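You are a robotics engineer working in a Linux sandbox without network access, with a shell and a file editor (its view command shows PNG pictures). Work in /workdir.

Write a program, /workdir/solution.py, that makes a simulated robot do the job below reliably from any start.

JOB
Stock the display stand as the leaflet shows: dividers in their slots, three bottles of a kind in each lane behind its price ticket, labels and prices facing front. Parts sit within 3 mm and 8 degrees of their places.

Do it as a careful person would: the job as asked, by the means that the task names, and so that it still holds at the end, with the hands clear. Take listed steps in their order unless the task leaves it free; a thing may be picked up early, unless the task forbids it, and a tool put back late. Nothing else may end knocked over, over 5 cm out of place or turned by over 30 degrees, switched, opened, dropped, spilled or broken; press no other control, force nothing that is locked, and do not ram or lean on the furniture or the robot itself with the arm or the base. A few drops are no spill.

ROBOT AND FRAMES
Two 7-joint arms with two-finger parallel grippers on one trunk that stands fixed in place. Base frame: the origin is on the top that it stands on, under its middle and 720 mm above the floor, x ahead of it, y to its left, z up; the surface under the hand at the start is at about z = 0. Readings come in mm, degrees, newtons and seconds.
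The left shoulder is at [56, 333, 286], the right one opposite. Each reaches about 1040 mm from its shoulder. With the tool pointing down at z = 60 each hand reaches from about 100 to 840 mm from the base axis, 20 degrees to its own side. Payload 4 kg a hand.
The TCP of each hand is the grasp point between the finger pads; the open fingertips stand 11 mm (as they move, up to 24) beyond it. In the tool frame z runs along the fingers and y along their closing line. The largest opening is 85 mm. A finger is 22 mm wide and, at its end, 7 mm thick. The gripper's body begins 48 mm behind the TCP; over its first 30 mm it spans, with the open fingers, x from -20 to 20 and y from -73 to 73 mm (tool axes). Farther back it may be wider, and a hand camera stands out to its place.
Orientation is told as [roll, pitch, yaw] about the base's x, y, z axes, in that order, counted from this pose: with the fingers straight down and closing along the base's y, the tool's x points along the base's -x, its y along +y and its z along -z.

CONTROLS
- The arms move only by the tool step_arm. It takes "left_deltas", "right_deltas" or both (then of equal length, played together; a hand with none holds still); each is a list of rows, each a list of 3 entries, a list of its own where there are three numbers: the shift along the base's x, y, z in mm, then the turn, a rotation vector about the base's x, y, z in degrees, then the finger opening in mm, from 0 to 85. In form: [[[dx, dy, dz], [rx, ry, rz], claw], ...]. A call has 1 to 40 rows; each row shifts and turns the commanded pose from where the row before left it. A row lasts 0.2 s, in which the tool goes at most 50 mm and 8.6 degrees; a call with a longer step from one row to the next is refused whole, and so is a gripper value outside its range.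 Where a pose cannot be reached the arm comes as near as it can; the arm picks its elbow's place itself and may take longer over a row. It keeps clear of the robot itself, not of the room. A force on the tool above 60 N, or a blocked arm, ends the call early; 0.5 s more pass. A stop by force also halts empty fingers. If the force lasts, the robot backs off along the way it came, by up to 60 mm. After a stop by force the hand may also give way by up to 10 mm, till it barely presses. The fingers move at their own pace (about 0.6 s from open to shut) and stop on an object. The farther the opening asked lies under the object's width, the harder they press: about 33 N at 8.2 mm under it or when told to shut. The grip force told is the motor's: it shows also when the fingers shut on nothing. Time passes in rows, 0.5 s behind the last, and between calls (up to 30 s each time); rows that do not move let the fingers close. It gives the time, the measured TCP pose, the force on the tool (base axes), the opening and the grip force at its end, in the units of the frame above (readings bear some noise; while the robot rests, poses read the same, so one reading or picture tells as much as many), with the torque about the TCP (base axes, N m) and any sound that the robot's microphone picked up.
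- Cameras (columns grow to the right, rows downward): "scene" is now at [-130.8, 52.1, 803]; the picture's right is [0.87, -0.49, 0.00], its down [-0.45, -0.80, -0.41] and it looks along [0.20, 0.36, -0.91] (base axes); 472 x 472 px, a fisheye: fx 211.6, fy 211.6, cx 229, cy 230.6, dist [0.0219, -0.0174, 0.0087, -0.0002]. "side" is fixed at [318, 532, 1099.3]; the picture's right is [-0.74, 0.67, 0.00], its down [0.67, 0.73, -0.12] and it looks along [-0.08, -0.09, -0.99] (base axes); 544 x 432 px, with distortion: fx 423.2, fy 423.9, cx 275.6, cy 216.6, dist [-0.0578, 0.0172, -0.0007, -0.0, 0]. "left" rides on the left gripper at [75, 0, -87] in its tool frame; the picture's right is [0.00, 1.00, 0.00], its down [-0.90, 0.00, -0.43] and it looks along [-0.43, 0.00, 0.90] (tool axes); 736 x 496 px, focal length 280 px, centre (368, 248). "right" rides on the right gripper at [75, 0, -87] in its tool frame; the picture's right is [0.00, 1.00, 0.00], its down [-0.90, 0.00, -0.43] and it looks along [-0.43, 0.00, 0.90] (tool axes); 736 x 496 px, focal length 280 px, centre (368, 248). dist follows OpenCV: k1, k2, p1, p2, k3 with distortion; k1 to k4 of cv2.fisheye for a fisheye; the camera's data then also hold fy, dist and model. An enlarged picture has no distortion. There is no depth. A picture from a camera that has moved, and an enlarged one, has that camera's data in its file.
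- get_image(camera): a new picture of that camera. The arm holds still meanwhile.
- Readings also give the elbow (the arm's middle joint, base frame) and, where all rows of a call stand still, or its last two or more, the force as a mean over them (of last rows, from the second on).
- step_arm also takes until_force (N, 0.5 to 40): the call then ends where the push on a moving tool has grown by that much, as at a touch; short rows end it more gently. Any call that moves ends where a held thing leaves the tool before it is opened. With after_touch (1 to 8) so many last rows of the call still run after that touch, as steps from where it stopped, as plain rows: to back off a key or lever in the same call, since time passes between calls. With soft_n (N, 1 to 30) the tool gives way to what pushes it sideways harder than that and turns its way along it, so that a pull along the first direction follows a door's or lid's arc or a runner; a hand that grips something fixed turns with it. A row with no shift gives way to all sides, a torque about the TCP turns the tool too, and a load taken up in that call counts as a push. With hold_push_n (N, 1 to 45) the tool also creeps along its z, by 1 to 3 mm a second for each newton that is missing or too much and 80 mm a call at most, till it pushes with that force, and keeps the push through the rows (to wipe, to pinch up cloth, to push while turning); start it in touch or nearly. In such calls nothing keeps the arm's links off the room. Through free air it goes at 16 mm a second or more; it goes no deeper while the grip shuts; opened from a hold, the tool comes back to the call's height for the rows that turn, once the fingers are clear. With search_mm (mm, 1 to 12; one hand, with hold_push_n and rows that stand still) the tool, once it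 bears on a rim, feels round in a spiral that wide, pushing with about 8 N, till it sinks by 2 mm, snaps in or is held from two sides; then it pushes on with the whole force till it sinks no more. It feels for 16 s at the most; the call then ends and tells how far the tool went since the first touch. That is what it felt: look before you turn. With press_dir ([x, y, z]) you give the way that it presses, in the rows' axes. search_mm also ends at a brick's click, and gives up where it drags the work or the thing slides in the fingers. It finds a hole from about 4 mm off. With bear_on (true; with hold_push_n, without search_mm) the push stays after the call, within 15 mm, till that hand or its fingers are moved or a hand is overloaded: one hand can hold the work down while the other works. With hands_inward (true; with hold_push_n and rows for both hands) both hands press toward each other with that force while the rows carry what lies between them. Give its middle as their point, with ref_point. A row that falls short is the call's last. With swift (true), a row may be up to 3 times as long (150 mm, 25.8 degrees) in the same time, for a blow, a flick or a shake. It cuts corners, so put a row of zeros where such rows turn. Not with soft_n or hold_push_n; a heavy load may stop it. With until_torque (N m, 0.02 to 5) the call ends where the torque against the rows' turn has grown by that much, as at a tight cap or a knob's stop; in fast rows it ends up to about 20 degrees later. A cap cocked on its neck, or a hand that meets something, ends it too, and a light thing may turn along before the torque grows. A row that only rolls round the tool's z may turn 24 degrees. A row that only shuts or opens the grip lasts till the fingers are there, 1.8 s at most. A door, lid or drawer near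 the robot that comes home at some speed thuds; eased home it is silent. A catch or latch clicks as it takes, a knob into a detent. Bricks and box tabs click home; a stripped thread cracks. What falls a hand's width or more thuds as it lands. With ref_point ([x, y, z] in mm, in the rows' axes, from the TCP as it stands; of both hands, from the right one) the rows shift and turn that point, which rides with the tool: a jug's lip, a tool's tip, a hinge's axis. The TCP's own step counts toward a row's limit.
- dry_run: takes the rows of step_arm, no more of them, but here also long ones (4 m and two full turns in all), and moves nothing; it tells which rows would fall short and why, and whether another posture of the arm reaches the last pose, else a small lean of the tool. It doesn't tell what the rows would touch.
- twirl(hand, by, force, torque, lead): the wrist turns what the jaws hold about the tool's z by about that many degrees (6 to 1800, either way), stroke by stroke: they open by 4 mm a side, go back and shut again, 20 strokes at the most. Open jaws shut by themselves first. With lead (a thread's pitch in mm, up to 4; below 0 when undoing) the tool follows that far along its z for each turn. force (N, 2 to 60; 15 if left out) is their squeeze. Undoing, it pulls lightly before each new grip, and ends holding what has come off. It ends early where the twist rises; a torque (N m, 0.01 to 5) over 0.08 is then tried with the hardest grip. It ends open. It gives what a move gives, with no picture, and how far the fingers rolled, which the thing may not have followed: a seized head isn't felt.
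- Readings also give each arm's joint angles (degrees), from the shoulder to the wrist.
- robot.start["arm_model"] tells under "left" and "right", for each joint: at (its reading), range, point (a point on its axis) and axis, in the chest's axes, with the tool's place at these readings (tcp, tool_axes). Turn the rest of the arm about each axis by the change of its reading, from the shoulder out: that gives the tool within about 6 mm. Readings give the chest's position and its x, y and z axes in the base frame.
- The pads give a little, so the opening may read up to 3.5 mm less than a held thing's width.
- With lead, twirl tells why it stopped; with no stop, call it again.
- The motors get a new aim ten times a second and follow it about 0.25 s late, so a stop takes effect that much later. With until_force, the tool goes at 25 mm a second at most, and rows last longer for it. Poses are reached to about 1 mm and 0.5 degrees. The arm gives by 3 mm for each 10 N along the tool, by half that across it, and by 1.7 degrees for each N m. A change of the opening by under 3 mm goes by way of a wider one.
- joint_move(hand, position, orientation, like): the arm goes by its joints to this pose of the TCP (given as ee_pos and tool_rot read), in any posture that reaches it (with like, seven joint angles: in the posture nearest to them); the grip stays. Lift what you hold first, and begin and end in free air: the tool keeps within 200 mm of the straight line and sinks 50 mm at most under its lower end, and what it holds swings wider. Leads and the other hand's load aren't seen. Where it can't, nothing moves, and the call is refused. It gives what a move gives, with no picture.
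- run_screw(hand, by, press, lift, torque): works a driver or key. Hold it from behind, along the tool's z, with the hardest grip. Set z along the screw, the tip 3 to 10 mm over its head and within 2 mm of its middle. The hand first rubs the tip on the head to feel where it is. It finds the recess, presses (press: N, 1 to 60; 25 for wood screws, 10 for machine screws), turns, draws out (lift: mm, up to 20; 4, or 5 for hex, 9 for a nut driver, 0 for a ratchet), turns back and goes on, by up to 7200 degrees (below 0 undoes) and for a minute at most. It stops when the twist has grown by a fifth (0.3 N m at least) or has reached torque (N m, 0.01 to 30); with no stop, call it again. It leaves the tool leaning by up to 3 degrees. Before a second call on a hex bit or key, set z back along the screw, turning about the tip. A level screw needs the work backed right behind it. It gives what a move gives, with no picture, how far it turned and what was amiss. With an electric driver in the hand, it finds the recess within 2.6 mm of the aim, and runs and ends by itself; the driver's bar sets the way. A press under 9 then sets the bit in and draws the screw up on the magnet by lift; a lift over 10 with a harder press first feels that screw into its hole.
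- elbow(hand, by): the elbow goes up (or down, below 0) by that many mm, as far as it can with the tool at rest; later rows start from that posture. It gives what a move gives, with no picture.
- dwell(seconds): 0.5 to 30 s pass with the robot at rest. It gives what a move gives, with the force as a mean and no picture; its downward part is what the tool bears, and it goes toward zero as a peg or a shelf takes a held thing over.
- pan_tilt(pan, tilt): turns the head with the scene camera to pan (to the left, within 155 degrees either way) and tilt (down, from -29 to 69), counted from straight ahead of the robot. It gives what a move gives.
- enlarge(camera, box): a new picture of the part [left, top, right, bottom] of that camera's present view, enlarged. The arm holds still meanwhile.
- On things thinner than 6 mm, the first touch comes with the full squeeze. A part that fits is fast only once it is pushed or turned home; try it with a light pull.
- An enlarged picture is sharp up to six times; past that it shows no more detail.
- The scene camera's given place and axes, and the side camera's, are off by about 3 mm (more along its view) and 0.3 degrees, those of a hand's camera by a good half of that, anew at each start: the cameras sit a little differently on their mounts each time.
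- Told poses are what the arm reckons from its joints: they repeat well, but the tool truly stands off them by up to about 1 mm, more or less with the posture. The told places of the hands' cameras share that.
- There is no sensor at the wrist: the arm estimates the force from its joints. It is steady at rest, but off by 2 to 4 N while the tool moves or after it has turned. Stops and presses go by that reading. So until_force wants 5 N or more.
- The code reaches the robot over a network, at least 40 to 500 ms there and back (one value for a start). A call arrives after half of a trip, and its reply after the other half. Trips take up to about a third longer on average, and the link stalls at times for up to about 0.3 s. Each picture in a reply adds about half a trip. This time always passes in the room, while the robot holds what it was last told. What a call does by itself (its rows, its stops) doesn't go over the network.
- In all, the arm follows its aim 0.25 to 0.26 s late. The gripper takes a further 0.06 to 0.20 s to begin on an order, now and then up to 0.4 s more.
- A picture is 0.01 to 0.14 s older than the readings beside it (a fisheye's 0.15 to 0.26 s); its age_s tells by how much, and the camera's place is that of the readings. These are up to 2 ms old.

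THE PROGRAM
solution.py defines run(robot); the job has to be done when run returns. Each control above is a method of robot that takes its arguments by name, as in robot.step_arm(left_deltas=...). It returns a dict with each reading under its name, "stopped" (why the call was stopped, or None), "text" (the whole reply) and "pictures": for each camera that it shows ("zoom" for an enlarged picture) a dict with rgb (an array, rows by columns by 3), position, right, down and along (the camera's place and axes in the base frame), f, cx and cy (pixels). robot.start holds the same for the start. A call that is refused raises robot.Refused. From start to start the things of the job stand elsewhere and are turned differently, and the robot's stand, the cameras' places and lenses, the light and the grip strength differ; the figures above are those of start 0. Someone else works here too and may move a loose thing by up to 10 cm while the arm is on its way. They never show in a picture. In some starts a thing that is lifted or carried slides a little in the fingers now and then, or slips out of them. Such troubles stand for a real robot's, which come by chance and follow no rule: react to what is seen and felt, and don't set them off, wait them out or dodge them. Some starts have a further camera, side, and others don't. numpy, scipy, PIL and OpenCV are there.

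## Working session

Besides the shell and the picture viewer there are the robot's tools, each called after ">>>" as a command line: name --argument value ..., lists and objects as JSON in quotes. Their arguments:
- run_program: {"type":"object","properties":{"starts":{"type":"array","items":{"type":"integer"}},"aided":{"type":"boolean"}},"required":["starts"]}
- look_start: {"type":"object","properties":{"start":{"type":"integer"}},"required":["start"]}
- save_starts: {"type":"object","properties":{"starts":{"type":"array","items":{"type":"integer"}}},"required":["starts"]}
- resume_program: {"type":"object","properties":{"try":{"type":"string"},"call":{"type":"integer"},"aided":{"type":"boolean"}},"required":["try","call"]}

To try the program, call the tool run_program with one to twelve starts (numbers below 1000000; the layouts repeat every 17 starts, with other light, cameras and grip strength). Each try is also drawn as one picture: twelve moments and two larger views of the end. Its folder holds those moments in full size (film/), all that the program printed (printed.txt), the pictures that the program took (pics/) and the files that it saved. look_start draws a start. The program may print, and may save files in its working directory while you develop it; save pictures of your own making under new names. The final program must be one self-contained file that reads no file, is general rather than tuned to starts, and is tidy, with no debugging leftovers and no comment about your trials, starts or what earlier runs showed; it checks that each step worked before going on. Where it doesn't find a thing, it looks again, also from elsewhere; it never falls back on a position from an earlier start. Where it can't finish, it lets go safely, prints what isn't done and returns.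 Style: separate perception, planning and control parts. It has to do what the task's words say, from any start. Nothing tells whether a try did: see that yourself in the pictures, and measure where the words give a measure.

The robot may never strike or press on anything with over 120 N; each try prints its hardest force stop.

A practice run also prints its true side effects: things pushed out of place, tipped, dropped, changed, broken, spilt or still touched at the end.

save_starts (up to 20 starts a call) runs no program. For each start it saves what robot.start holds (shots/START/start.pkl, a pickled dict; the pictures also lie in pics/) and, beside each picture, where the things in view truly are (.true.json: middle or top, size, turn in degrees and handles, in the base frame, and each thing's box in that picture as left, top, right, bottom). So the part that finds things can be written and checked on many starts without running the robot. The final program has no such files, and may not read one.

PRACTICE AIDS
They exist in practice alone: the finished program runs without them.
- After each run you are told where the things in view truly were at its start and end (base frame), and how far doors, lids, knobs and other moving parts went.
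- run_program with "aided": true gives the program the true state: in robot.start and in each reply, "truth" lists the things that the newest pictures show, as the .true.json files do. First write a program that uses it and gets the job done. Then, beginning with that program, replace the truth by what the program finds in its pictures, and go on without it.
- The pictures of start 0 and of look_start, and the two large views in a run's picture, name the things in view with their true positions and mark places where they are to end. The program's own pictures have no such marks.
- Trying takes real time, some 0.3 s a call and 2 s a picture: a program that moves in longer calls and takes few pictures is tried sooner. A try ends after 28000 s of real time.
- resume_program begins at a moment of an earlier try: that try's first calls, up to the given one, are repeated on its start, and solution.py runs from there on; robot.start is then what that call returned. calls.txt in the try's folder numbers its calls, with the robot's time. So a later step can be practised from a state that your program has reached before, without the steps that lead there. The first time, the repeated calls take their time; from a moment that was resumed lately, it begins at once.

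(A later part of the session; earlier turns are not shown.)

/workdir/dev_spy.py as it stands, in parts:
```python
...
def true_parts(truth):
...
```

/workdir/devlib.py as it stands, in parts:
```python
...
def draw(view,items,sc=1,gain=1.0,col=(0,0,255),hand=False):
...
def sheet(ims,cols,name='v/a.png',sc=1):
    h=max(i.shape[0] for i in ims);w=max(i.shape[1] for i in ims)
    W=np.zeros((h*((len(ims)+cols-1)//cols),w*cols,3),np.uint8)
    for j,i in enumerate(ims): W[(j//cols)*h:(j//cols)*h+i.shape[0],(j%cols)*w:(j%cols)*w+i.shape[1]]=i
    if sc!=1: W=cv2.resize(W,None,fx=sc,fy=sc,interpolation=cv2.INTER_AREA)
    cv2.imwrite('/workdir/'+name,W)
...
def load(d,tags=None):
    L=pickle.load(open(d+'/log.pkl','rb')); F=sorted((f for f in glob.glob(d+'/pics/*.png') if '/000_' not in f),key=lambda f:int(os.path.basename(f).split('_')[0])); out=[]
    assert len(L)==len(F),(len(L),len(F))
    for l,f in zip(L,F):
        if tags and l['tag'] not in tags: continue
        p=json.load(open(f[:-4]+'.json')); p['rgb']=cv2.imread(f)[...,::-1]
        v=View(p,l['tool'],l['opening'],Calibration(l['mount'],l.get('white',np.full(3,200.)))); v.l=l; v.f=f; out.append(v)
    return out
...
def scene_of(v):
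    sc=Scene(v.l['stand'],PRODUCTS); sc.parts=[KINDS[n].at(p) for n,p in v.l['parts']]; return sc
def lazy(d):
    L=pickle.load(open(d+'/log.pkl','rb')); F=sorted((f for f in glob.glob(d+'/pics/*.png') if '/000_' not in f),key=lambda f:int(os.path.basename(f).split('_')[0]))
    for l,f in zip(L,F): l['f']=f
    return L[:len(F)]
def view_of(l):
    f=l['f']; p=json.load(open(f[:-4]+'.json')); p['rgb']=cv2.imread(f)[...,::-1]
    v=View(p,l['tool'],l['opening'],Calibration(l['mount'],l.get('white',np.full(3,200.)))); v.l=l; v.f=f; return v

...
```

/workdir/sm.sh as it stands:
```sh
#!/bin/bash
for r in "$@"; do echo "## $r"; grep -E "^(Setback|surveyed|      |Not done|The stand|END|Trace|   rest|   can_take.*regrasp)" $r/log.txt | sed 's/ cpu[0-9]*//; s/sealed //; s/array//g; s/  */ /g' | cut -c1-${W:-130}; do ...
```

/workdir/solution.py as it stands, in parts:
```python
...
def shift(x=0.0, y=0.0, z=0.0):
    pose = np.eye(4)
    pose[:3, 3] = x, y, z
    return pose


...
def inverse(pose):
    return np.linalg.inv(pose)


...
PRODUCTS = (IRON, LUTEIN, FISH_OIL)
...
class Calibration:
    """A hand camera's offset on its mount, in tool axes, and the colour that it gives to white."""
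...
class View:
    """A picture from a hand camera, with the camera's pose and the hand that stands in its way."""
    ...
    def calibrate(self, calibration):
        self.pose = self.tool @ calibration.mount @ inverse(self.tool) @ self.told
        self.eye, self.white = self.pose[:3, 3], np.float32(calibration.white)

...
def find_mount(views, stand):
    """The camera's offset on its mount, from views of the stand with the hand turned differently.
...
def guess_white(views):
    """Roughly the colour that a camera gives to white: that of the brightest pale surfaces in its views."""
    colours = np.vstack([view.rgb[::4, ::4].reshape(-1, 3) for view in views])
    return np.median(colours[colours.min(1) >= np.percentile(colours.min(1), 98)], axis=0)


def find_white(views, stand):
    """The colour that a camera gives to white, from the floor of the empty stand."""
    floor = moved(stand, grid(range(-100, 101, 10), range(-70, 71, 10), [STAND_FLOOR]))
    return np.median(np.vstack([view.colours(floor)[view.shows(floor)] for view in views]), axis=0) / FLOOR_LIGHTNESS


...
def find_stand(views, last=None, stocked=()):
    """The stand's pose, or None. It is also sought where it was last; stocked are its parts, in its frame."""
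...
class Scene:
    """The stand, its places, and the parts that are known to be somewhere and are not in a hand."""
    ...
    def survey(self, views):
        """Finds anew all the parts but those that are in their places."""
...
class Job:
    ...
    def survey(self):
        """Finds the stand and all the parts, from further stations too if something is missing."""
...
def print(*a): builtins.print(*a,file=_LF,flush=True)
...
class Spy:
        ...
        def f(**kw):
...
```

>>> run_program --starts '[15,115,208,213,220,222,225,227,245,258]' --aided true

```text
start 15: the program ran to its end; ended at 946 s after 512 calls; force stops 0; side effects: none; picture: runs/023_start15/film.png
truly, at the start (base frame, mm): display stand middle [335.0, -53.0, 37.0], turned -90.0 degrees; lane divider middle [392.0, -248.0, 30.0], turned -72.0 degrees; lane divider middle [403.0, -282.0, 30.0], turned -72.0 degrees; lane divider middle [414.0, -317.0, 30.0], turned -72.0 degrees; lane divider middle [425.0, -351.0, 30.0], turned -72.0 degrees; price ticket middle [236.0, -408.0, 29.0], turned -85.0 degrees; price ticket middle [222.0, -233.0, 29.0], turned -85.0 degrees; price ticket middle [229.0, -321.0, 29.0], turned -85.0 degrees; sealed lutein bottle middle [228.0, 157.0, 51.0], turned -75.0 degrees; sealed iron bottle middle [111.0, 124.0, 57.0], turned 116.0 degrees; sealed fish oil bottle middle [157.0, 256.0, 47.0], turned -69.0 degrees; sealed fish oil bottle middle [328.0, 141.0, 47.0], turned -124.0 degrees; sealed lutein bottle middle [249.0, 248.0, 51.0], turned -44.0 degrees; sealed iron bottle middle [320.0, 349.0, 57.0], turned -72.0 degrees; sealed iron bottle middle [494.0, 109.0, 57.0], turned -9.0 degrees; sealed fish oil bottle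 middle [447.0, 191.0, 47.0], turned -170.0 degrees
truly, at the end (base frame, mm): display stand middle [335.0, -53.0, 37.0], turned -90.0 degrees; lane divider middle [340.0, 49.0, 36.0], turned 90.0 degrees; lane divider middle [339.0, -19.0, 36.0], turned 90.0 degrees; lane divider middle [338.0, -155.0, 36.0], turned -90.0 degrees; lane divider middle [339.0, -87.0, 36.0], turned 90.0 degrees; price ticket middle [239.0, 16.0, 35.0], turned -90.0 degrees; price ticket middle [239.0, -52.0, 35.0], turned -90.0 degrees; price ticket middle [238.0, -120.0, 35.0], turned -90.0 degrees; sealed lutein bottle middle [338.0, -51.0, 65.0], turned -90.0 degrees; sealed iron bottle middle [339.0, 15.0, 71.0], turned -91.0 degrees; sealed fish oil bottle middle [394.0, -122.0, 61.0], turned -90.0 degrees; sealed fish oil bottle middle [337.0, -122.0, 61.0], turned -91.0 degrees; sealed lutein bottle middle [391.0, -55.0, 65.0], turned -89.0 degrees; sealed iron bottle middle [285.0, 15.0, 71.0], turned -90.0 degrees; sealed iron bottle middle [393.0, 15.0, 71.0], turned -91.0 degrees; sealed fish oil bottle middle [282.0, -121.0, 61.0], turned -90.0 degrees

start 115: the program ran to its end; ended at 853 s after 520 calls; force stops 0; side effects: none; picture: runs/023_start115/film.png
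truly, at the start (base frame, mm): display stand middle [276.0, 167.0, 37.0], turned -5.0 degrees; lane divider middle [361.0, -23.0, 30.0], turned -82.0 degrees; lane divider middle [366.0, -59.0, 30.0], turned -82.0 degrees; lane divider middle [371.0, -94.0, 30.0], turned -82.0 degrees; lane divider middle [376.0, -130.0, 30.0], turned -82.0 degrees; price ticket middle [187.0, -193.0, 29.0], turned -62.0 degrees; price ticket middle [103.0, -38.0, 29.0], turned -62.0 degrees; price ticket middle [145.0, -115.0, 29.0], turned -62.0 degrees; sealed lutein bottle middle [247.0, 334.0, 51.0], turned -49.0 degrees; sealed iron bottle middle [230.0, 431.0, 57.0], turned -161.0 degrees; sealed fish oil bottle middle [135.0, 410.0, 47.0], turned -101.0 degrees; sealed fish oil bottle middle [337.0, 346.0, 47.0], turned -106.0 degrees; sealed lutein bottle middle [328.0, 439.0, 51.0], turned 1.0 degrees; sealed iron bottle middle [329.0, 542.0, 57.0], turned -84.0 degrees; sealed iron bottle middle [424.0, 341.0, 57.0], turned -37.0 degrees; sealed fish oil bottle middle [422.0, 430.0, 47.0], turned -175.0 degrees
truly, at the end (base frame, mm): display stand middle [276.0, 167.0, 37.0], turned -5.0 degrees; lane divider middle [175.0, 180.0, 36.0], turned -5.0 degrees; lane divider middle [242.0, 175.0, 36.0], turned -5.0 degrees; lane divider middle [310.0, 169.0, 36.0], turned -5.0 degrees; lane divider middle [378.0, 164.0, 36.0], turned -5.0 degrees; price ticket middle [200.0, 78.0, 35.0], turned -4.0 degrees; price ticket middle [269.0, 72.0, 35.0], turned -4.0 degrees; price ticket middle [336.0, 66.0, 35.0], turned -5.0 degrees; sealed lutein bottle middle [273.0, 118.0, 65.0], turned -3.0 degrees; sealed iron bottle middle [205.0, 124.0, 71.0], turned -5.0 degrees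; sealed fish oil bottle middle [339.0, 111.0, 61.0], turned -4.0 degrees; sealed fish oil bottle middle [343.0, 167.0, 61.0], turned -6.0 degrees; sealed lutein bottle middle [276.0, 172.0, 65.0], turned -4.0 degrees; sealed iron bottle middle [208.0, 177.0, 71.0], turned -4.0 degrees; sealed iron bottle middle [212.0, 230.0, 71.0], turned -4.0 degrees; sealed fish oil bottle middle [348.0, 222.0, 61.0], turned -5.0 degrees

start 208: the program crashed; ended at 2320 s after 1228 calls; force stops 0; side effects: none; picture: runs/023_start208/film.png
truly, at the start (base frame, mm): display stand middle [304.0, -137.0, 37.0], turned -87.0 degrees; lane divider middle [419.0, -351.0, 30.0], turned -93.0 degrees; lane divider middle [417.0, -387.0, 30.0], turned -93.0 degrees; lane divider middle [415.0, -423.0, 30.0], turned -93.0 degrees; lane divider middle [413.0, -458.0, 30.0], turned -93.0 degrees; price ticket middle [207.0, -485.0, 29.0], turned -76.0 degrees; price ticket middle [165.0, -314.0, 29.0], turned -76.0 degrees; price ticket middle [186.0, -399.0, 29.0], turned -76.0 degrees; sealed lutein bottle middle [237.0, 40.0, 51.0], turned -50.0 degrees; sealed iron bottle middle [237.0, 127.0, 57.0], turned -155.0 degrees; sealed fish oil bottle middle [145.0, 183.0, 47.0], turned -103.0 degrees; sealed fish oil bottle middle [323.0, 40.0, 47.0], turned -125.0 degrees; sealed lutein bottle middle [317.0, 146.0, 51.0], turned -6.0 degrees; sealed iron bottle middle [323.0, 242.0, 57.0], turned -94.0 degrees; sealed iron bottle middle [410.0, 40.0, 57.0], turned -38.0 degrees; sealed fish oil bottle middle [409.0, 127.0, 47.0], turned -170.0 degrees
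truly, at the end (base frame, mm): display stand middle [305.0, -137.0, 37.0], turned -87.0 degrees; lane divider middle [304.0, -34.0, 36.0], turned 93.0 degrees; lane divider middle [307.0, -103.0, 36.0], turned -87.0 degrees; lane divider middle [311.0, -170.0, 36.0], turned -87.0 degrees; lane divider middle [287.0, -240.0, 43.0], turned -87.0 degrees; price ticket middle [206.0, -73.0, 35.0], turned -87.0 degrees; price ticket middle [209.0, -141.0, 35.0], turned -87.0 degrees; price ticket middle [213.0, -209.0, 35.0], turned -87.0 degrees; sealed lutein bottle middle [361.0, -134.0, 65.0], turned -85.0 degrees; sealed iron bottle middle [251.0, -74.0, 71.0], turned -88.0 degrees; sealed fish oil bottle middle [145.0, 183.0, 47.0], turned -103.0 degrees; sealed fish oil bottle middle [313.0, -205.0, 61.0], turned -85.0 degrees; sealed lutein bottle middle [308.0, -136.0, 65.0], turned -86.0 degrees; sealed iron bottle middle [306.0, -68.0, 71.0], turned -86.0 degrees; sealed iron bottle middle [358.0, -67.0, 71.0], turned -87.0 degrees; sealed fish oil bottle middle [369.0, -201.0, 61.0], turned -87.0 degrees
Traceback (most recent call last):
  File "solution.py", line 2404, in run
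    try: Job(Spy(robot)).run(); print('END',stamp())
         ~~~~~~~~~~~~~~~~~~~^^
  File "solution.py", line 2368, in w
    r=f(*a,**k)
  File "solution.py", line 2166, in run
    self._try(functools.partial(self.hands.park, arm))
    ~~~~~~~~~^^^^^^^^^^^^^^^^^^^^^^^^^^^^^^^^^^^^^^^^^
  File "solution.py", line 2172, in _try
    step()
    ~~~~^^
  File "solution.py", line 1939, in park
    self._swing_round(arm, 90 * arm.outward, np.clip(arm.last_joint, -90, 90))
    ~~~~~~~~~~~~~~~~~^^^^^^^^^^^^^^^^^^^^^^^^^^^^^^^^^^^^^^^^^^^^^^^^^^^^^^^^^
  File "solution.py", line 1935, in _swing_round
    arm.reposture(arm.reach.station(bearing, self.RING_RADIUS, self.RING_HEIGHT, spin))
    ~~~~~~~~~~~~~^^^^^^^^^^^^^^^^^^^^^^^^^^^^^^^^^^^^^^^^^^^^^^^^^^^^^^^^^^^^^^^^^^^^^^
  File "solution.py", line 1887, in reposture
    self._read(self.robot.joint_move(hand=self.side, position=station[:3, 3].tolist(),
               ~~~~~~~~~~~~~~~~~~~~~^^^^^^^^^^^^^^^^^^^^^^^^^^^^^^^^^^^^^^^^^^^^^^^^^^
  File "solution.py", line 2333, in f
    if s.t>LIMIT: raise SystemError('too long')
                  ^^^^^^^^^^^^^^^^^^^^^^^^^^^^^
SystemError: too long

start 213: the program ran to its end; ended at 835 s after 505 calls; force stops 0; side effects: none; picture: runs/023_start213/film.png
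truly, at the start (base frame, mm): display stand middle [306.0, 13.0, 37.0], turned -90.0 degrees; lane divider middle [399.0, -209.0, 30.0], turned -118.0 degrees; lane divider middle [382.0, -241.0, 30.0], turned -118.0 degrees; lane divider middle [365.0, -273.0, 30.0], turned -118.0 degrees; lane divider middle [348.0, -305.0, 30.0], turned -118.0 degrees; price ticket middle [205.0, -345.0, 29.0], turned -85.0 degrees; price ticket middle [190.0, -170.0, 29.0], turned -85.0 degrees; price ticket middle [197.0, -258.0, 29.0], turned -85.0 degrees; sealed lutein bottle middle [109.0, 145.0, 51.0], turned -77.0 degrees; sealed iron bottle middle [174.0, 277.0, 57.0], turned -158.0 degrees; sealed fish oil bottle middle [172.0, 392.0, 47.0], turned -76.0 degrees; sealed fish oil bottle middle [273.0, 190.0, 47.0], turned -125.0 degrees; sealed lutein bottle middle [271.0, 285.0, 51.0], turned -8.0 degrees; sealed iron bottle middle [271.0, 361.0, 57.0], turned 93.0 degrees; sealed iron bottle middle [359.0, 190.0, 57.0], turned -35.0 degrees; sealed fish oil bottle middle [359.0, 277.0, 47.0], turned -170.0 degrees
truly, at the end (base frame, mm): display stand middle [306.0, 13.0, 37.0], turned -90.0 degrees; lane divider middle [310.0, 47.0, 36.0], turned -90.0 degrees; lane divider middle [310.0, 115.0, 36.0], turned 90.0 degrees; lane divider middle [311.0, -21.0, 36.0], turned 91.0 degrees; lane divider middle [311.0, -89.0, 36.0], turned 90.0 degrees; price ticket middle [211.0, 81.0, 35.0], turned -90.0 degrees; price ticket middle [210.0, 13.0, 35.0], turned -90.0 degrees; price ticket middle [211.0, -55.0, 35.0], turned -90.0 degrees; sealed lutein bottle middle [310.0, 12.0, 65.0], turned -89.0 degrees; sealed iron bottle middle [309.0, 81.0, 71.0], turned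 -90.0 degrees; sealed fish oil bottle middle [255.0, -55.0, 61.0], turned -89.0 degrees; sealed fish oil bottle middle [310.0, -55.0, 61.0], turned -91.0 degrees; sealed lutein bottle middle [258.0, 12.0, 65.0], turned -90.0 degrees; sealed iron bottle middle [255.0, 81.0, 71.0], turned -89.0 degrees; sealed iron bottle middle [363.0, 81.0, 71.0], turned -89.0 degrees; sealed fish oil bottle middle [367.0, -55.0, 61.0], turned -90.0 degrees

start 220: the program ran to its end; ended at 1074 s after 651 calls; force stops 0; side effects: none; picture: runs/023_start220/film.png
truly, at the start (base frame, mm): display stand middle [245.0, -101.0, 37.0], turned -92.0 degrees; lane divider middle [319.0, -262.0, 30.0], turned -88.0 degrees; lane divider middle [320.0, -298.0, 30.0], turned -88.0 degrees; lane divider middle [321.0, -334.0, 30.0], turned -88.0 degrees; lane divider middle [323.0, -370.0, 30.0], turned -88.0 degrees; price ticket middle [142.0, -460.0, 29.0], turned -97.0 degrees; price ticket middle [163.0, -285.0, 29.0], turned -97.0 degrees; price ticket middle [153.0, -373.0, 29.0], turned -97.0 degrees; sealed lutein bottle middle [158.0, 88.0, 51.0], turned -47.0 degrees; sealed iron bottle middle [187.0, 177.0, 57.0], turned -155.0 degrees; sealed fish oil bottle middle [47.0, 230.0, 47.0], turned -101.0 degrees; sealed fish oil bottle middle [295.0, 90.0, 47.0], turned -124.0 degrees; sealed lutein bottle middle [282.0, 176.0, 51.0], turned -19.0 degrees; sealed iron bottle middle [273.0, 264.0, 57.0], turned -80.0 degrees; sealed iron bottle middle [423.0, 23.0, 57.0], turned -57.0 degrees; sealed fish oil bottle middle [387.0, 109.0, 47.0], turned 174.0 degrees
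truly, at the end (base frame, mm): display stand middle [245.0, -101.0, 37.0], turned -92.0 degrees; lane divider middle [252.0, 1.0, 36.0], turned 88.0 degrees; lane divider middle [250.0, -67.0, 36.0], turned 88.0 degrees; lane divider middle [247.0, -135.0, 36.0], turned 88.0 degrees; lane divider middle [246.0, -203.0, 36.0], turned -92.0 degrees; price ticket middle [151.0, -30.0, 35.0], turned -92.0 degrees; price ticket middle [149.0, -98.0, 35.0], turned -91.0 degrees; price ticket middle [147.0, -165.0, 35.0], turned -92.0 degrees; sealed lutein bottle middle [249.0, -101.0, 65.0], turned -91.0 degrees; sealed iron bottle middle [197.0, -32.0, 71.0], turned -92.0 degrees; sealed fish oil bottle middle [190.0, -168.0, 61.0], turned -91.0 degrees; sealed fish oil bottle middle [246.0, -170.0, 61.0], turned -92.0 degrees; sealed lutein bottle middle [197.0, -99.0, 65.0], turned -92.0 degrees; sealed iron bottle middle [250.0, -34.0, 71.0], turned -92.0 degrees; sealed iron bottle middle [304.0, -37.0, 71.0], turned -91.0 degrees; sealed fish oil bottle middle [302.0, -171.0, 61.0], turned -91.0 degrees

start 222: the program ran to its end; ended at 1135 s after 732 calls; force stops 0; side effects: none; picture: runs/023_start222/film.png
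truly, at the start (base frame, mm): display stand middle [361.0, 45.0, 37.0], turned -91.0 degrees; lane divider middle [390.0, -130.0, 30.0], turned -71.0 degrees; lane divider middle [402.0, -164.0, 30.0], turned -71.0 degrees; lane divider middle [414.0, -198.0, 30.0], turned -71.0 degrees; lane divider middle [426.0, -232.0, 30.0], turned -71.0 degrees; price ticket middle [190.0, -219.0, 29.0], turned -63.0 degrees; price ticket middle [111.0, -62.0, 29.0], turned -63.0 degrees; price ticket middle [151.0, -140.0, 29.0], turned -63.0 degrees; sealed lutein bottle middle [221.0, 279.0, 51.0], turned -33.0 degrees; sealed iron bottle middle [125.0, 204.0, 57.0], turned -162.0 degrees; sealed fish oil bottle middle [200.0, 442.0, 47.0], turned -102.0 degrees; sealed fish oil bottle middle [323.0, 234.0, 47.0], turned -120.0 degrees; sealed lutein bottle middle [317.0, 347.0, 51.0], turned -24.0 degrees; sealed iron bottle middle [326.0, 460.0, 57.0], turned -101.0 degrees; sealed iron bottle middle [422.0, 234.0, 57.0], turned -45.0 degrees; sealed fish oil bottle middle [402.0, 322.0, 47.0], turned -170.0 degrees
truly, at the end (base frame, mm): display stand middle [361.0, 45.0, 37.0], turned -91.0 degrees; lane divider middle [364.0, -57.0, 36.0], turned 89.0 degrees; lane divider middle [365.0, 11.0, 36.0], turned 89.0 degrees; lane divider middle [367.0, 147.0, 36.0], turned 89.0 degrees; lane divider middle [366.0, 79.0, 36.0], turned 89.0 degrees; price ticket middle [266.0, 114.0, 35.0], turned -91.0 degrees; price ticket middle [265.0, 47.0, 35.0], turned -91.0 degrees; price ticket middle [264.0, -22.0, 35.0], turned -91.0 degrees; sealed lutein bottle middle [418.0, 45.0, 65.0], turned -90.0 degrees; sealed iron bottle middle [365.0, 113.0, 71.0], turned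 -91.0 degrees; sealed fish oil bottle middle [308.0, -21.0, 61.0], turned -90.0 degrees; sealed fish oil bottle middle [366.0, -23.0, 61.0], turned -90.0 degrees; sealed lutein bottle middle [367.0, 45.0, 65.0], turned -89.0 degrees; sealed iron bottle middle [313.0, 114.0, 71.0], turned -91.0 degrees; sealed iron bottle middle [419.0, 112.0, 71.0], turned -90.0 degrees; sealed fish oil bottle middle [422.0, -23.0, 61.0], turned -89.0 degrees

start 225: the program did not end by itself; ended at 132 s after 61 calls; force stops 0; side effects: none; picture: runs/023_start225/film.png
truly, at the start (base frame, mm): display stand middle [304.0, -137.0, 37.0], turned -87.0 degrees; lane divider middle [419.0, -351.0, 30.0], turned -93.0 degrees; lane divider middle [417.0, -387.0, 30.0], turned -93.0 degrees; lane divider middle [415.0, -423.0, 30.0], turned -93.0 degrees; lane divider middle [413.0, -458.0, 30.0], turned -93.0 degrees; price ticket middle [207.0, -485.0, 29.0], turned -76.0 degrees; price ticket middle [165.0, -314.0, 29.0], turned -76.0 degrees; price ticket middle [186.0, -399.0, 29.0], turned -76.0 degrees; sealed lutein bottle middle [237.0, 40.0, 51.0], turned -50.0 degrees; sealed iron bottle middle [237.0, 127.0, 57.0], turned -155.0 degrees; sealed fish oil bottle middle [145.0, 183.0, 47.0], turned -103.0 degrees; sealed fish oil bottle middle [323.0, 40.0, 47.0], turned -125.0 degrees; sealed lutein bottle middle [317.0, 146.0, 51.0], turned -6.0 degrees; sealed iron bottle middle [323.0, 242.0, 57.0], turned -94.0 degrees; sealed iron bottle middle [410.0, 40.0, 57.0], turned -38.0 degrees; sealed fish oil bottle middle [409.0, 127.0, 47.0], turned -170.0 degrees
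truly, at the end (base frame, mm): display stand middle [304.0, -137.0, 37.0], turned -87.0 degrees; lane divider middle [419.0, -351.0, 30.0], turned -93.0 degrees; lane divider middle [417.0, -387.0, 30.0], turned -93.0 degrees; lane divider middle [415.0, -423.0, 30.0], turned -93.0 degrees; lane divider middle [413.0, -458.0, 30.0], turned -93.0 degrees; price ticket middle [207.0, -485.0, 29.0], turned -76.0 degrees; price ticket middle [165.0, -314.0, 29.0], turned -76.0 degrees; price ticket middle [186.0, -399.0, 29.0], turned -76.0 degrees; sealed lutein bottle middle [237.0, 40.0, 51.0], turned -50.0 degrees; sealed iron bottle middle [237.0, 127.0, 57.0], turned -155.0 degrees; sealed fish oil bottle middle [145.0, 183.0, 47.0], turned -103.0 degrees; sealed fish oil bottle middle [323.0, 40.0, 47.0], turned -125.0 degrees; sealed lutein bottle middle [317.0, 146.0, 51.0], turned -6.0 degrees; sealed iron bottle middle [323.0, 242.0, 57.0], turned -94.0 degrees; sealed iron bottle middle [410.0, 40.0, 57.0], turned -38.0 degrees; sealed fish oil bottle middle [409.0, 127.0, 47.0], turned -170.0 degrees

start 227: the program ran to its end; ended at 1107 s after 605 calls; force stops 0; side effects: none; picture: runs/023_start227/film.png
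truly, at the start (base frame, mm): display stand middle [314.0, 105.0, 37.0], turned -84.0 degrees; lane divider middle [336.0, -103.0, 30.0], turned -92.0 degrees; lane divider middle [335.0, -139.0, 30.0], turned -92.0 degrees; lane divider middle [333.0, -175.0, 30.0], turned -92.0 degrees; lane divider middle [332.0, -211.0, 30.0], turned -92.0 degrees; price ticket middle [190.0, -261.0, 29.0], turned -93.0 degrees; price ticket middle [200.0, -85.0, 29.0], turned -93.0 degrees; price ticket middle [195.0, -173.0, 29.0], turned -93.0 degrees; sealed lutein bottle middle [109.0, 215.0, 51.0], turned -75.0 degrees; sealed iron bottle middle [187.0, 377.0, 57.0], turned -155.0 degrees; sealed fish oil bottle middle [88.0, 439.0, 47.0], turned -48.0 degrees; sealed fish oil bottle middle [276.0, 291.0, 47.0], turned -132.0 degrees; sealed lutein bottle middle [327.0, 373.0, 51.0], turned -1.0 degrees; sealed iron bottle middle [273.0, 482.0, 57.0], turned -91.0 degrees; sealed iron bottle middle [365.0, 283.0, 57.0], turned -27.0 degrees; sealed fish oil bottle middle [498.0, 348.0, 47.0], turned 156.0 degrees
truly, at the end (base frame, mm): display stand middle [315.0, 105.0, 37.0], turned -84.0 degrees; lane divider middle [315.0, 139.0, 36.0], turned 97.0 degrees; lane divider middle [307.0, 207.0, 36.0], turned 97.0 degrees; lane divider middle [323.0, 72.0, 36.0], turned -84.0 degrees; lane divider middle [330.0, 4.0, 36.0], turned -84.0 degrees; price ticket middle [211.0, 161.0, 35.0], turned -84.0 degrees; price ticket middle [219.0, 93.0, 35.0], turned -83.0 degrees; price ticket middle [227.0, 27.0, 35.0], turned -84.0 degrees; sealed lutein bottle middle [266.0, 99.0, 65.0], turned -81.0 degrees; sealed iron bottle middle [257.0, 167.0, 71.0], turned -82.0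 degrees; sealed fish oil bottle middle [270.0, 31.0, 61.0], turned -84.0 degrees; sealed fish oil bottle middle [327.0, 39.0, 61.0], turned -83.0 degrees; sealed lutein bottle middle [320.0, 105.0, 65.0], turned -83.0 degrees; sealed iron bottle middle [309.0, 172.0, 71.0], turned -84.0 degrees; sealed iron bottle middle [362.0, 179.0, 71.0], turned -83.0 degrees; sealed fish oil bottle middle [382.0, 44.0, 61.0], turned -84.0 degrees

start 245: the program ran to its end; ended at 1438 s after 743 calls; force stops 0; side effects: none; picture: runs/023_start245/film.png
truly, at the start (base frame, mm): display stand middle [368.0, 358.0, 37.0], turned -95.0 degrees; lane divider middle [403.0, 133.0, 30.0], turned -109.0 degrees; lane divider middle [392.0, 99.0, 30.0], turned -109.0 degrees; lane divider middle [380.0, 65.0, 30.0], turned -109.0 degrees; lane divider middle [368.0, 31.0, 30.0], turned -109.0 degrees; price ticket middle [150.0, 56.0, 29.0], turned -71.0 degrees; price ticket middle [94.0, 223.0, 29.0], turned -71.0 degrees; price ticket middle [122.0, 139.0, 29.0], turned -71.0 degrees; sealed lutein bottle middle [132.0, 494.0, 51.0], turned -42.0 degrees; sealed iron bottle middle [117.0, 600.0, 57.0], turned 179.0 degrees; sealed fish oil bottle middle [232.0, 707.0, 47.0], turned -66.0 degrees; sealed fish oil bottle middle [323.0, 540.0, 47.0], turned -125.0 degrees; sealed lutein bottle middle [317.0, 620.0, 51.0], turned 0.0 degrees; sealed iron bottle middle [324.0, 714.0, 57.0], turned -79.0 degrees; sealed iron bottle middle [428.0, 541.0, 57.0], turned -40.0 degrees; sealed fish oil bottle middle [429.0, 634.0, 47.0], turned -172.0 degrees
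truly, at the end (base frame, mm): display stand middle [368.0, 358.0, 37.0], turned -95.0 degrees; lane divider middle [363.0, 256.0, 36.0], turned -95.0 degrees; lane divider middle [369.0, 323.0, 36.0], turned -95.0 degrees; lane divider middle [375.0, 392.0, 36.0], turned 85.0 degrees; lane divider middle [381.0, 459.0, 36.0], turned 85.0 degrees; price ticket middle [279.0, 434.0, 35.0], turned -95.0 degrees; price ticket middle [273.0, 367.0, 35.0], turned -95.0 degrees; price ticket middle [266.0, 299.0, 35.0], turned -95.0 degrees; sealed lutein bottle middle [320.0, 362.0, 65.0], turned -96.0 degrees; sealed iron bottle middle [325.0, 428.0, 71.0], turned -94.0 degrees; sealed fish oil bottle middle [423.0, 284.0, 61.0], turned -96.0 degrees; sealed fish oil bottle middle [310.0, 294.0, 61.0], turned -93.0 degrees; sealed lutein bottle middle [373.0, 358.0, 65.0], turned -92.0 degrees; sealed iron bottle middle [431.0, 419.0, 71.0], turned -95.0 degrees; sealed iron bottle middle [378.0, 425.0, 71.0], turned -94.0 degrees; sealed fish oil bottle middle [366.0, 289.0, 61.0], turned -95.0 degrees

start 258: the program ran to its end; ended at 971 s after 516 calls; force stops 0; side effects: none; picture: runs/023_start258/film.png
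truly, at the start (base frame, mm): display stand middle [369.0, 348.0, 37.0], turned -89.0 degrees; lane divider middle [370.0, 142.0, 30.0], turned -93.0 degrees; lane divider middle [368.0, 106.0, 30.0], turned -93.0 degrees; lane divider middle [366.0, 70.0, 30.0], turned -93.0 degrees; lane divider middle [364.0, 34.0, 30.0], turned -93.0 degrees; price ticket middle [167.0, 9.0, 29.0], turned -68.0 degrees; price ticket middle [100.0, 172.0, 29.0], turned -68.0 degrees; price ticket middle [134.0, 91.0, 29.0], turned -68.0 degrees; sealed lutein bottle middle [196.0, 552.0, 51.0], turned -60.0 degrees; sealed iron bottle middle [108.0, 550.0, 57.0], turned 169.0 degrees; sealed fish oil bottle middle [211.0, 738.0, 47.0], turned -40.0 degrees; sealed fish oil bottle middle [323.0, 540.0, 47.0], turned -125.0 degrees; sealed lutein bottle middle [286.0, 656.0, 51.0], turned 1.0 degrees; sealed iron bottle middle [332.0, 749.0, 57.0], turned -94.0 degrees; sealed iron bottle middle [419.0, 544.0, 57.0], turned -27.0 degrees; sealed fish oil bottle middle [495.0, 640.0, 47.0], turned 177.0 degrees
truly, at the end (base frame, mm): display stand middle [369.0, 348.0, 37.0], turned -89.0 degrees; lane divider middle [373.0, 314.0, 36.0], turned -89.0 degrees; lane divider middle [375.0, 246.0, 36.0], turned -89.0 degrees; lane divider middle [373.0, 382.0, 36.0], turned -89.0 degrees; lane divider middle [371.0, 450.0, 36.0], turned -89.0 degrees; price ticket middle [272.0, 413.0, 35.0], turned -89.0 degrees; price ticket middle [273.0, 346.0, 35.0], turned -89.0 degrees; price ticket middle [275.0, 278.0, 35.0], turned -89.0 degrees; sealed lutein bottle middle [320.0, 348.0, 65.0], turned -89.0 degrees; sealed iron bottle middle [318.0, 415.0, 71.0], turned -89.0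 degrees; sealed fish oil bottle middle [373.0, 279.0, 61.0], turned -88.0 degrees; sealed fish oil bottle middle [317.0, 279.0, 61.0], turned -89.0 degrees; sealed lutein bottle middle [373.0, 348.0, 65.0], turned -88.0 degrees; sealed iron bottle middle [425.0, 417.0, 71.0], turned -89.0 degrees; sealed iron bottle middle [371.0, 415.0, 71.0], turned -89.0 degrees; sealed fish oil bottle middle [431.0, 283.0, 61.0], turned -88.0 degrees
```

```bash
cd /workdir && grep -E "^(Setback|INSPECT|   true|==|surveyed|      )" runs/023_start208/log.txt | sed 's/ cpu[0-9]*//; s/0.0\/0/0/g' | cut -c1-150
```

```text
surveyed [61 131s] []
== [61 131s] divider 0
== [86 203s] divider 1
== [133 274s] divider 2
== [159 311s] divider 3
INSPECT [206 379s] True 0 0 0 4.8/4 - - - - - - - - - - - - 
   true 1.3/0 0.3/0 1.1/0 17.9/0 - - - - - - - - - - - -
== [206 379s] divider 3
INSPECT [258 449s] True 0 0 0 4.6/4 - - - - - - - - - - - - 
   true 1.3/0 0.3/0 1.1/0 - - - - - - - - - - - - -
== [258 449s] divider 3
INSPECT [310 520s] True 0 0 0 4.9/4 - - - - - - - - - - - - 
   true 1.3/0 0.3/0 1.1/0 19.9/0 - - - - - - - - - - - -
== [310 520s] divider 3
INSPECT [362 595s] True 0 0 0 4.9/4 - - - - - - - - - - - - 
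   true 1.3/0 0.3/0 1.1/0 17.9/0 - - - - - - - - - - - -
== [362 595s] divider 3
== [406 652s] iron ticket 4
== [475 800s] lutein ticket 5
Setback: the left hand did not get hold of the lutein ticket
INSPECT [538 952s] True 0 0 0 0.4/4 0 - - - - - - - - - - - 
   true 1.3/0 0.3/0 1.1/0 - 1.2/0 - - - - - - - - - - -
surveyed [538 952s] [] 
      divider [ 313. -237.   36.] terr [26.4  1.5 -6.7] yaw -0 tilt 4/4
== [538 952s] lutein ticket 5
== [606 1121s] fish oil ticket 6
INSPECT [649 1191s] True 0 0 0 1.2/4 0 0 0 - - - - - - - - - 
   true 1.3/0 0.3/0 1.1/0 - 1.2/0 1.0/0 1.0/0 - - - - - - - - -
== [649 1191s] iron bottle 7
== [671 1222s] lutein bottle 8
== [694 1258s] fish oil bottle 9
INSPECT [726 1311s] True 0 0 0 0 0 0 0 1.2/0 0.4/0 0.9/0 - - - - - - 
   true 1.3/0 0.3/0 1.1/0 - 1.2/0 1.0/0 1.0/0 1.1/0 0.1/2 0.9/0 - - - - - -
== [729 1311s] iron bottle 10
== [751 1346s] lutein bottle 11
== [774 1380s] fish oil bottle 12
INSPECT [806 1429s] True 0 0 0 0 0 0 0 1.3/0 0.7/1 0.6/0 0.6/0 0.3/0 1.4/0 - - - 
   true 1.3/0 0.3/0 1.1/0 - 1.2/0 1.0/0 1.0/0 1.1/0 0.1/2 0.9/0 1.4/1 1.0/1 1.0/2 - - -
== [809 1429s] iron bottle 13
== [833 1476s] lutein bottle 14
== [856 1511s] fish oil bottle 15
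Setback: the fish oil bottle is not where it was
INSPECT [909 1628s] True 0 0 0 3.9/4 0 0 0 1.2/0 0.7/1 0.7/0 0.5/1 0.3/0 1.3/2 2.4/0 0.5/0 - 
   true 1.3/0 0.3/0 1.1/0 - 1.2/0 1.0/0 1.0/0 1.1/0 0.1/2 0.9/0 1.4/1 1.0/1 1.0/2 2.3/1 - -
surveyed [912 1628s] [] 
      divider [ 312. -237.   40.] terr [24.9  2.5 -3.3] yaw 0 tilt 4/4
== [912 1628s] divider 3
INSPECT [983 1747s] True 0 0 0 3.8/4 0 0 0 1.4/0 0.6/1 0.5/0 0.6/1 0.3/0 1.4/2 2.5/2 0.3/0 - 
   true 1.3/0 0.3/0 1.1/0 - 1.2/0 1.0/0 1.0/0 1.1/0 0.1/2 0.9/0 1.4/1 1.0/1 1.0/2 2.3/1 - -
== [986 1747s] divider 3
Setback: the divider does not go into its place
Setback: there is no spot for the divider
INSPECT [1097 1928s] True 0 0 0 - 0 0 0 1.1/0 0.5/1 0.5/0 0.7/1 0.2/0 1.5/2 2.4/1 0.5/0 - 
   true 1.3/0 0.3/0 1.1/0 - 1.2/0 1.0/0 1.0/0 1.1/0 0.1/2 0.9/0 1.4/1 1.0/1 1.0/2 2.3/1 - -
surveyed [1100 1928s] ['divider']
INSPECT [1136 2037s] True 0 0 0 - 0 0 0 1.3/0 0.6/1 0.7/0 0.7/1 0.2/0 1.4/2 2.3/1 0.3/0 - 
   true 1.3/0 0.3/0 1.1/0 - 1.2/0 1.0/0 1.0/0 1.1/0 0.1/2 0.9/0 1.4/1 1.0/1 1.0/2 2.3/1 - -
surveyed [1139 2037s] ['divider']
Setback: not found: divider
INSPECT [1184 2169s] True 0 0 0 - 0 0 0 1.1/0 0.6/1 0.6/0 0.7/1 0.2/0 1.5/2 2.1/1 0.5/0 - 
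   true 1.3/0 0.3/0 1.1/0 - 1.2/0 1.0/0 1.0/0 1.1/0 0.1/2 0.9/0 1.4/1 1.0/1 1.0/2 2.3/1 - -
surveyed [1187 2169s] ['divider']
INSPECT [1223 2278s] True 0 0 0 - 0 0 0 1.2/0 0.7/1 0.6/0 0.6/1 0.3/0 1.4/2 2.2/0 0.2/0 - 
   true 1.3/0 0.3/0 1.1/0 - 1.2/0 1.0/0 1.0/0 1.1/0 0.1/2 0.9/0 1.4/1 1.0/1 1.0/2 2.3/1 - -
surveyed [1226 2278s] ['divider']
Setback: not found: divider
         ~~~~~~~~~~~~~~~~~~~^^
               ~~~~~~~~~~~~~~~~~~~~~^^^^^^^^^^^^^^^^^^^^^^^^^^^^^^^^^^^^^^^^^^^^^^^^^^
                                     orientation=orientation.tolist(), like=[float(angle) for angle in like]))
                                     ^^^^^^^^^^^^^^^^^^^^^^^^^^^^^^^^^^^^^^^^^^^^^^^^^^^^^^^^^^^^^^^^^^^^^^^^
                  ^^^^^^^^^^^^^^^^^^^^^^^^^^^^^
```

```bash
cd /workdir && awk '/\[159 311s/,/\[310 520s/' runs/023_start208/log.txt | grep -v '   jm\|   stand' | sed 's/ cpu[0-9]*//; s/0.0\/0/0/g' | cut -c1-120 | head -60
```

```text
== [159 311s] divider 3
   can_take True right divider [ 434. -459.   30.] g22 w4/14 lean0 direct twist 0.1
   measure True divider 1 [-0.7  0.1 -0. ] sup 0.58 terr [20.2 -0.  -0.5] yaw -0 tilt 0/0
   measure True divider 2 [ 0.4 -0.5  0.5] sup 0.65 terr [20.6 -0.5  0. ] yaw -0 tilt 0/0
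   slide [2. 0.] [2.7 0.1 0.3] sup 0.35 terr [18.2  0.7 -0.6] yaw -0 tilt 0/0
   slide [1. 0.] [0.7 0.  0.1] sup 0.28 terr [18.9  1.7 -0.3] yaw 0 tilt 0/0
   ! 181 ["stopped in row 13 (right hand): the force on the tool changed by as much as was asked; the commanded pose now
   ! 182 ["stopped in row 3 (right hand): the force on the tool changed by as much as was asked; the commanded pose now 
   slide [-2.4  0. ] [0.2 0.  0. ] sup 0.39 terr [22.5  1.5 -2.8] yaw -0 tilt 0/3
   ! 187 ["stopped in row 13 (right hand): the force on the tool changed by as much as was asked; the commanded pose now
   ! 188 ["stopped in row 3 (right hand): the force on the tool changed by as much as was asked; the commanded pose now 
   slide [-0.  0.] [0.1 0.  0. ] sup 0.36 terr [19.9  1.  -2.7] yaw 0 tilt 0/4
   ! 193 ["stopped in row 13 (right hand): the force on the tool changed by as much as was asked; the commanded pose now
   ! 194 ["stopped in row 3 (right hand): the force on the tool changed by as much as was asked; the commanded pose now 
   release [194 361s] [-2.01  0.89  3.44] [-0.2, 0.1, 0.5]
INSPECT [206 379s] True 0 0 0 4.8/4 - - - - - - - - - - - - 
   true 1.3/0 0.3/0 1.1/0 17.9/0 - - - - - - - - - - - -
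== [206 379s] divider 3
   can_take True right divider [ 314. -238.   41.] g11 w4/14 lean20 direct twist 19.4
   measure True divider 1 [ 1.1  0.4 -2.2] sup 0.86 terr [19.3  2.4 -4. ] yaw 0 tilt 6/4
   measure True divider 2 [1.9 0.8 0.2] sup 0.73 terr [21.2  3.2 -3.8] yaw 0 tilt 5/4
   can_take True right divider [ 317. -237.   39.] g11 w4/14 lean20 direct twist 30.2
   measure True divider 3 [ 1.6 -0.7  1.7] sup 0.63 terr [22.8  2.5 -2.1] yaw -0 tilt 4/4
   slide [ 0.6 -0.5] [1.1 0.  0.1] sup 0.25 terr [23.6  0.9 -0.1] yaw -0 tilt 0/0
   slide [-0.4  0. ] [-0.1 -0.   0. ] sup 0.20 terr [22.8  1.6  0.3] yaw 0 tilt 0/0
   ! 233 ["stopped in row 13 (right hand): the force on the tool changed by as much as was asked; the commanded pose now
   ! 234 ["stopped in row 3 (right hand): the force on the tool changed by as much as was asked; the commanded pose now 
   slide [ 0. -0.] [0. 0. 0.] sup 0.08 terr [23.5  1.4 -1.6] yaw -0 tilt 0/4
   ! 239 ["stopped in row 13 (right hand): the force on the tool changed by as much as was asked; the commanded pose now
   ! 240 ["stopped in row 3 (right hand): the force on the tool changed by as much as was asked; the commanded pose now 
   slide [ 0. -0.] [ 0.2  0.  -0. ] sup 0.10 terr [24.2  1.2 -1.4] yaw -0 tilt 0/4
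   ! 245 ["stopped in row 13 (right hand): the force on the tool changed by as much as was asked; the commanded pose now
   ! 246 ["stopped in row 3 (right hand): the force on the tool changed by as much as was asked; the commanded pose now 
   release [246 432s] [ 1.51 -1.21  4.48] [0.3, -0.2, 0.5]
INSPECT [258 449s] True 0 0 0 4.6/4 - - - - - - - - - - - - 
   true 1.3/0 0.3/0 1.1/0 - - - - - - - - - - - - -
== [258 449s] divider 3
   can_take True right divider [ 314. -238.   41.] g11 w4/14 lean20 direct twist 7.1
   measure True divider 1 [ 0.8  0.1 -1.7] sup 0.84 terr [23.   2.2 -3.9] yaw 0 tilt 6/4
   measure True divider 2 [-2.  -0.7 -0.9] sup 0.68 terr [21.1  1.5 -4.8] yaw -0 tilt 6/4
   can_take True right divider [ 313. -239.   38.] g11 w4/14 lean20 direct twist 50.4
   measure True divider 3 [0.1 0.1 2.4] sup 0.64 terr [21.2  1.5 -2.4] yaw -0 tilt 4/4
   slide [0.6 0. ] [1.  0.  0.1] sup 0.25 terr [21.2  1.5 -1. ] yaw -0 tilt 0/0
   slide [-0.4  0. ] [ 0.3 -0.   0.1] sup 0.22 terr [21.2  1.2  0. ] yaw 0 tilt 0/0
   ! 285 ["stopped in row 13 (right hand): the force on the tool changed by as much as was asked; the commanded pose now
   ! 286 ["stopped in row 3 (right hand): the force on the tool changed by as much as was asked; the commanded pose now 
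   slide [-0.  0.] [0.2 0.  0. ] sup 0.09 terr [20.6  0.8 -1.3] yaw -0 tilt 0/4
   ! 291 ["stopped in row 13 (right hand): the force on the tool changed by as much as was asked; the commanded pose now
   ! 292 ["stopped in row 3 (right hand): the force on the tool changed by as much as was asked; the commanded pose now 
   slide [ 0. -0.] [0.1 0.  0.1] sup 0.12 terr [21.   1.7 -1.7] yaw -0 tilt 0/4
   ! 297 ["stopped in row 13 (right hand): the force on the tool changed by as much as was asked; the commanded pose now
   ! 298 ["stopped in row 3 (right hand): the force on the tool changed by as much as was asked; the commanded pose now 
   release [298 502s] [ 0.92 -0.87  4.54] [-0.1, 0.5, 1.1]
INSPECT [310 520s] True 0 0 0 4.9/4 - - - - - - - - - - - - 
```

```bash
cd /workdir && cat > t44.py <<'E'
exec(open('devlib.py').read())
import resource,faulthandler; faulthandler.enable(); faulthandler.dump_traceback_later(200,exit=True)
ref=view_of(lazy('runs/023_start15')[0]); ft=inverse(ref.told)@ref.tool
F=sorted((f for f in glob.glob('runs/023_start225/pics/*.png') if '/000_' not in f),key=lambda f:int(os.path.basename(f).split('_')[0]))
print([os.path.basename(f) for f in F])
def mk(f):
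    p=json.load(open(f[:-4]+'.json')); p['rgb']=cv2.imread(f)[...,::-1]
    T=shift(*p['position']); T[:3,:3]=np.column_stack([p['right'],p['down'],p['along']])
    return View(p,T@ft,85,Calibration(np.eye(4),np.full(3,200.)))
A=[mk(f) for f in F]; V=A[2:18]
for vs in (V[:8],V[8:]):
    w=guess_white(vs)
    for v in vs: v.calibrate(Calibration(np.eye(4),w))
st=find_stand(V); print(resource.getrusage(0).ru_maxrss/1e3)
for vs,C in ((V[:8],A[21:24]),(V[8:],A[18:21])):
    c=Calibration(find_mount(C,st)[0],find_white(C,st))
    for v in vs: v.calibrate(c)
t=time.time(); sc=Scene(st,PRODUCTS); sc.survey(V); print(time.time()-t,len(sc.parts),resource.getrusage(0).ru_maxrss/1e3)
E
python3 t44.py; ls -l --time-style=full-iso runs/023_start*/log.txt runs/023_start*/solution.py runs/023_start225/* -d | awk '{print $7,$9}' | cut -c1-8,19-
```

```text
['001_left.png', '002_right.png', '009_left.png', '012_left.png', '014_left.png', '017_left.png', '021_left.png', '023_left.png', '026_left.png', '028_left.png', '032_right.png', '035_right.png', '037_right.png', '040_right.png', '044_right.png', '047_right.png', '049_right.png', '052_right.png', '056_zoom.png', '060_zoom.png', '063_zoom.png', '071_zoom.png', '074_zoom.png', '078_zoom.png']
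570.984
58.78200840950012 16 576.084
07:47:34 runs/023_start115/log.txt
07:28:39 runs/023_start115/solution.py
07:48:59 runs/023_start15/log.txt
07:29:36 runs/023_start15/solution.py
08:20:31 runs/023_start208/log.txt
07:29:31 runs/023_start208/solution.py
07:47:25 runs/023_start213/log.txt
07:29:09 runs/023_start213/solution.py
07:53:00 runs/023_start220/log.txt
07:28:38 runs/023_start220/solution.py
07:53:49 runs/023_start222/log.txt
07:29:04 runs/023_start222/solution.py
00:00:00 runs/023_start225/calls.txt
07:33:32 runs/023_start225/film
00:00:00 runs/023_start225/film.png
07:31:39 runs/023_start225/log.txt
07:31:39 runs/023_start225/log.txt
07:31:37 runs/023_start225/pics
07:29:08 runs/023_start225/printed.txt
07:29:08 runs/023_start225/solution.py
07:29:08 runs/023_start225/solution.py
07:52:24 runs/023_start227/log.txt
07:28:39 runs/023_start227/solution.py
07:59:29 runs/023_start245/log.txt
07:29:07 runs/023_start245/solution.py
07:48:57 runs/023_start258/log.txt
07:28:39 runs/023_start258/solution.py
```

```bash
cd /workdir && cat > t45.py <<'E'
exec(open('devlib.py').read())
L=lazy('runs/023_start208'); ims=[]
for l in L:
    if (159<l['n']<225 and l['tag'] in('examine','take')) or 200<l['n']<204:
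        v=view_of(l); sc=scene_of(v); S,P=true_parts(l['truth']); tgt=np.array([420,-459,30]) if l['n']<180 else np.array([300,-240,40])
        p=min(sc.parts,key=lambda p:np.linalg.norm(p.middle-tgt)); print(l['n'],l['tag'])
        ims.append(draw(v,[(p.shape,p.pose)],gain=1.3))
sheet(ims[:6],3,sc=0.85)
E
python3 t45.py
```

```text
164 examine
167 take
203 inspect
211 examine
214 examine
219 take
```

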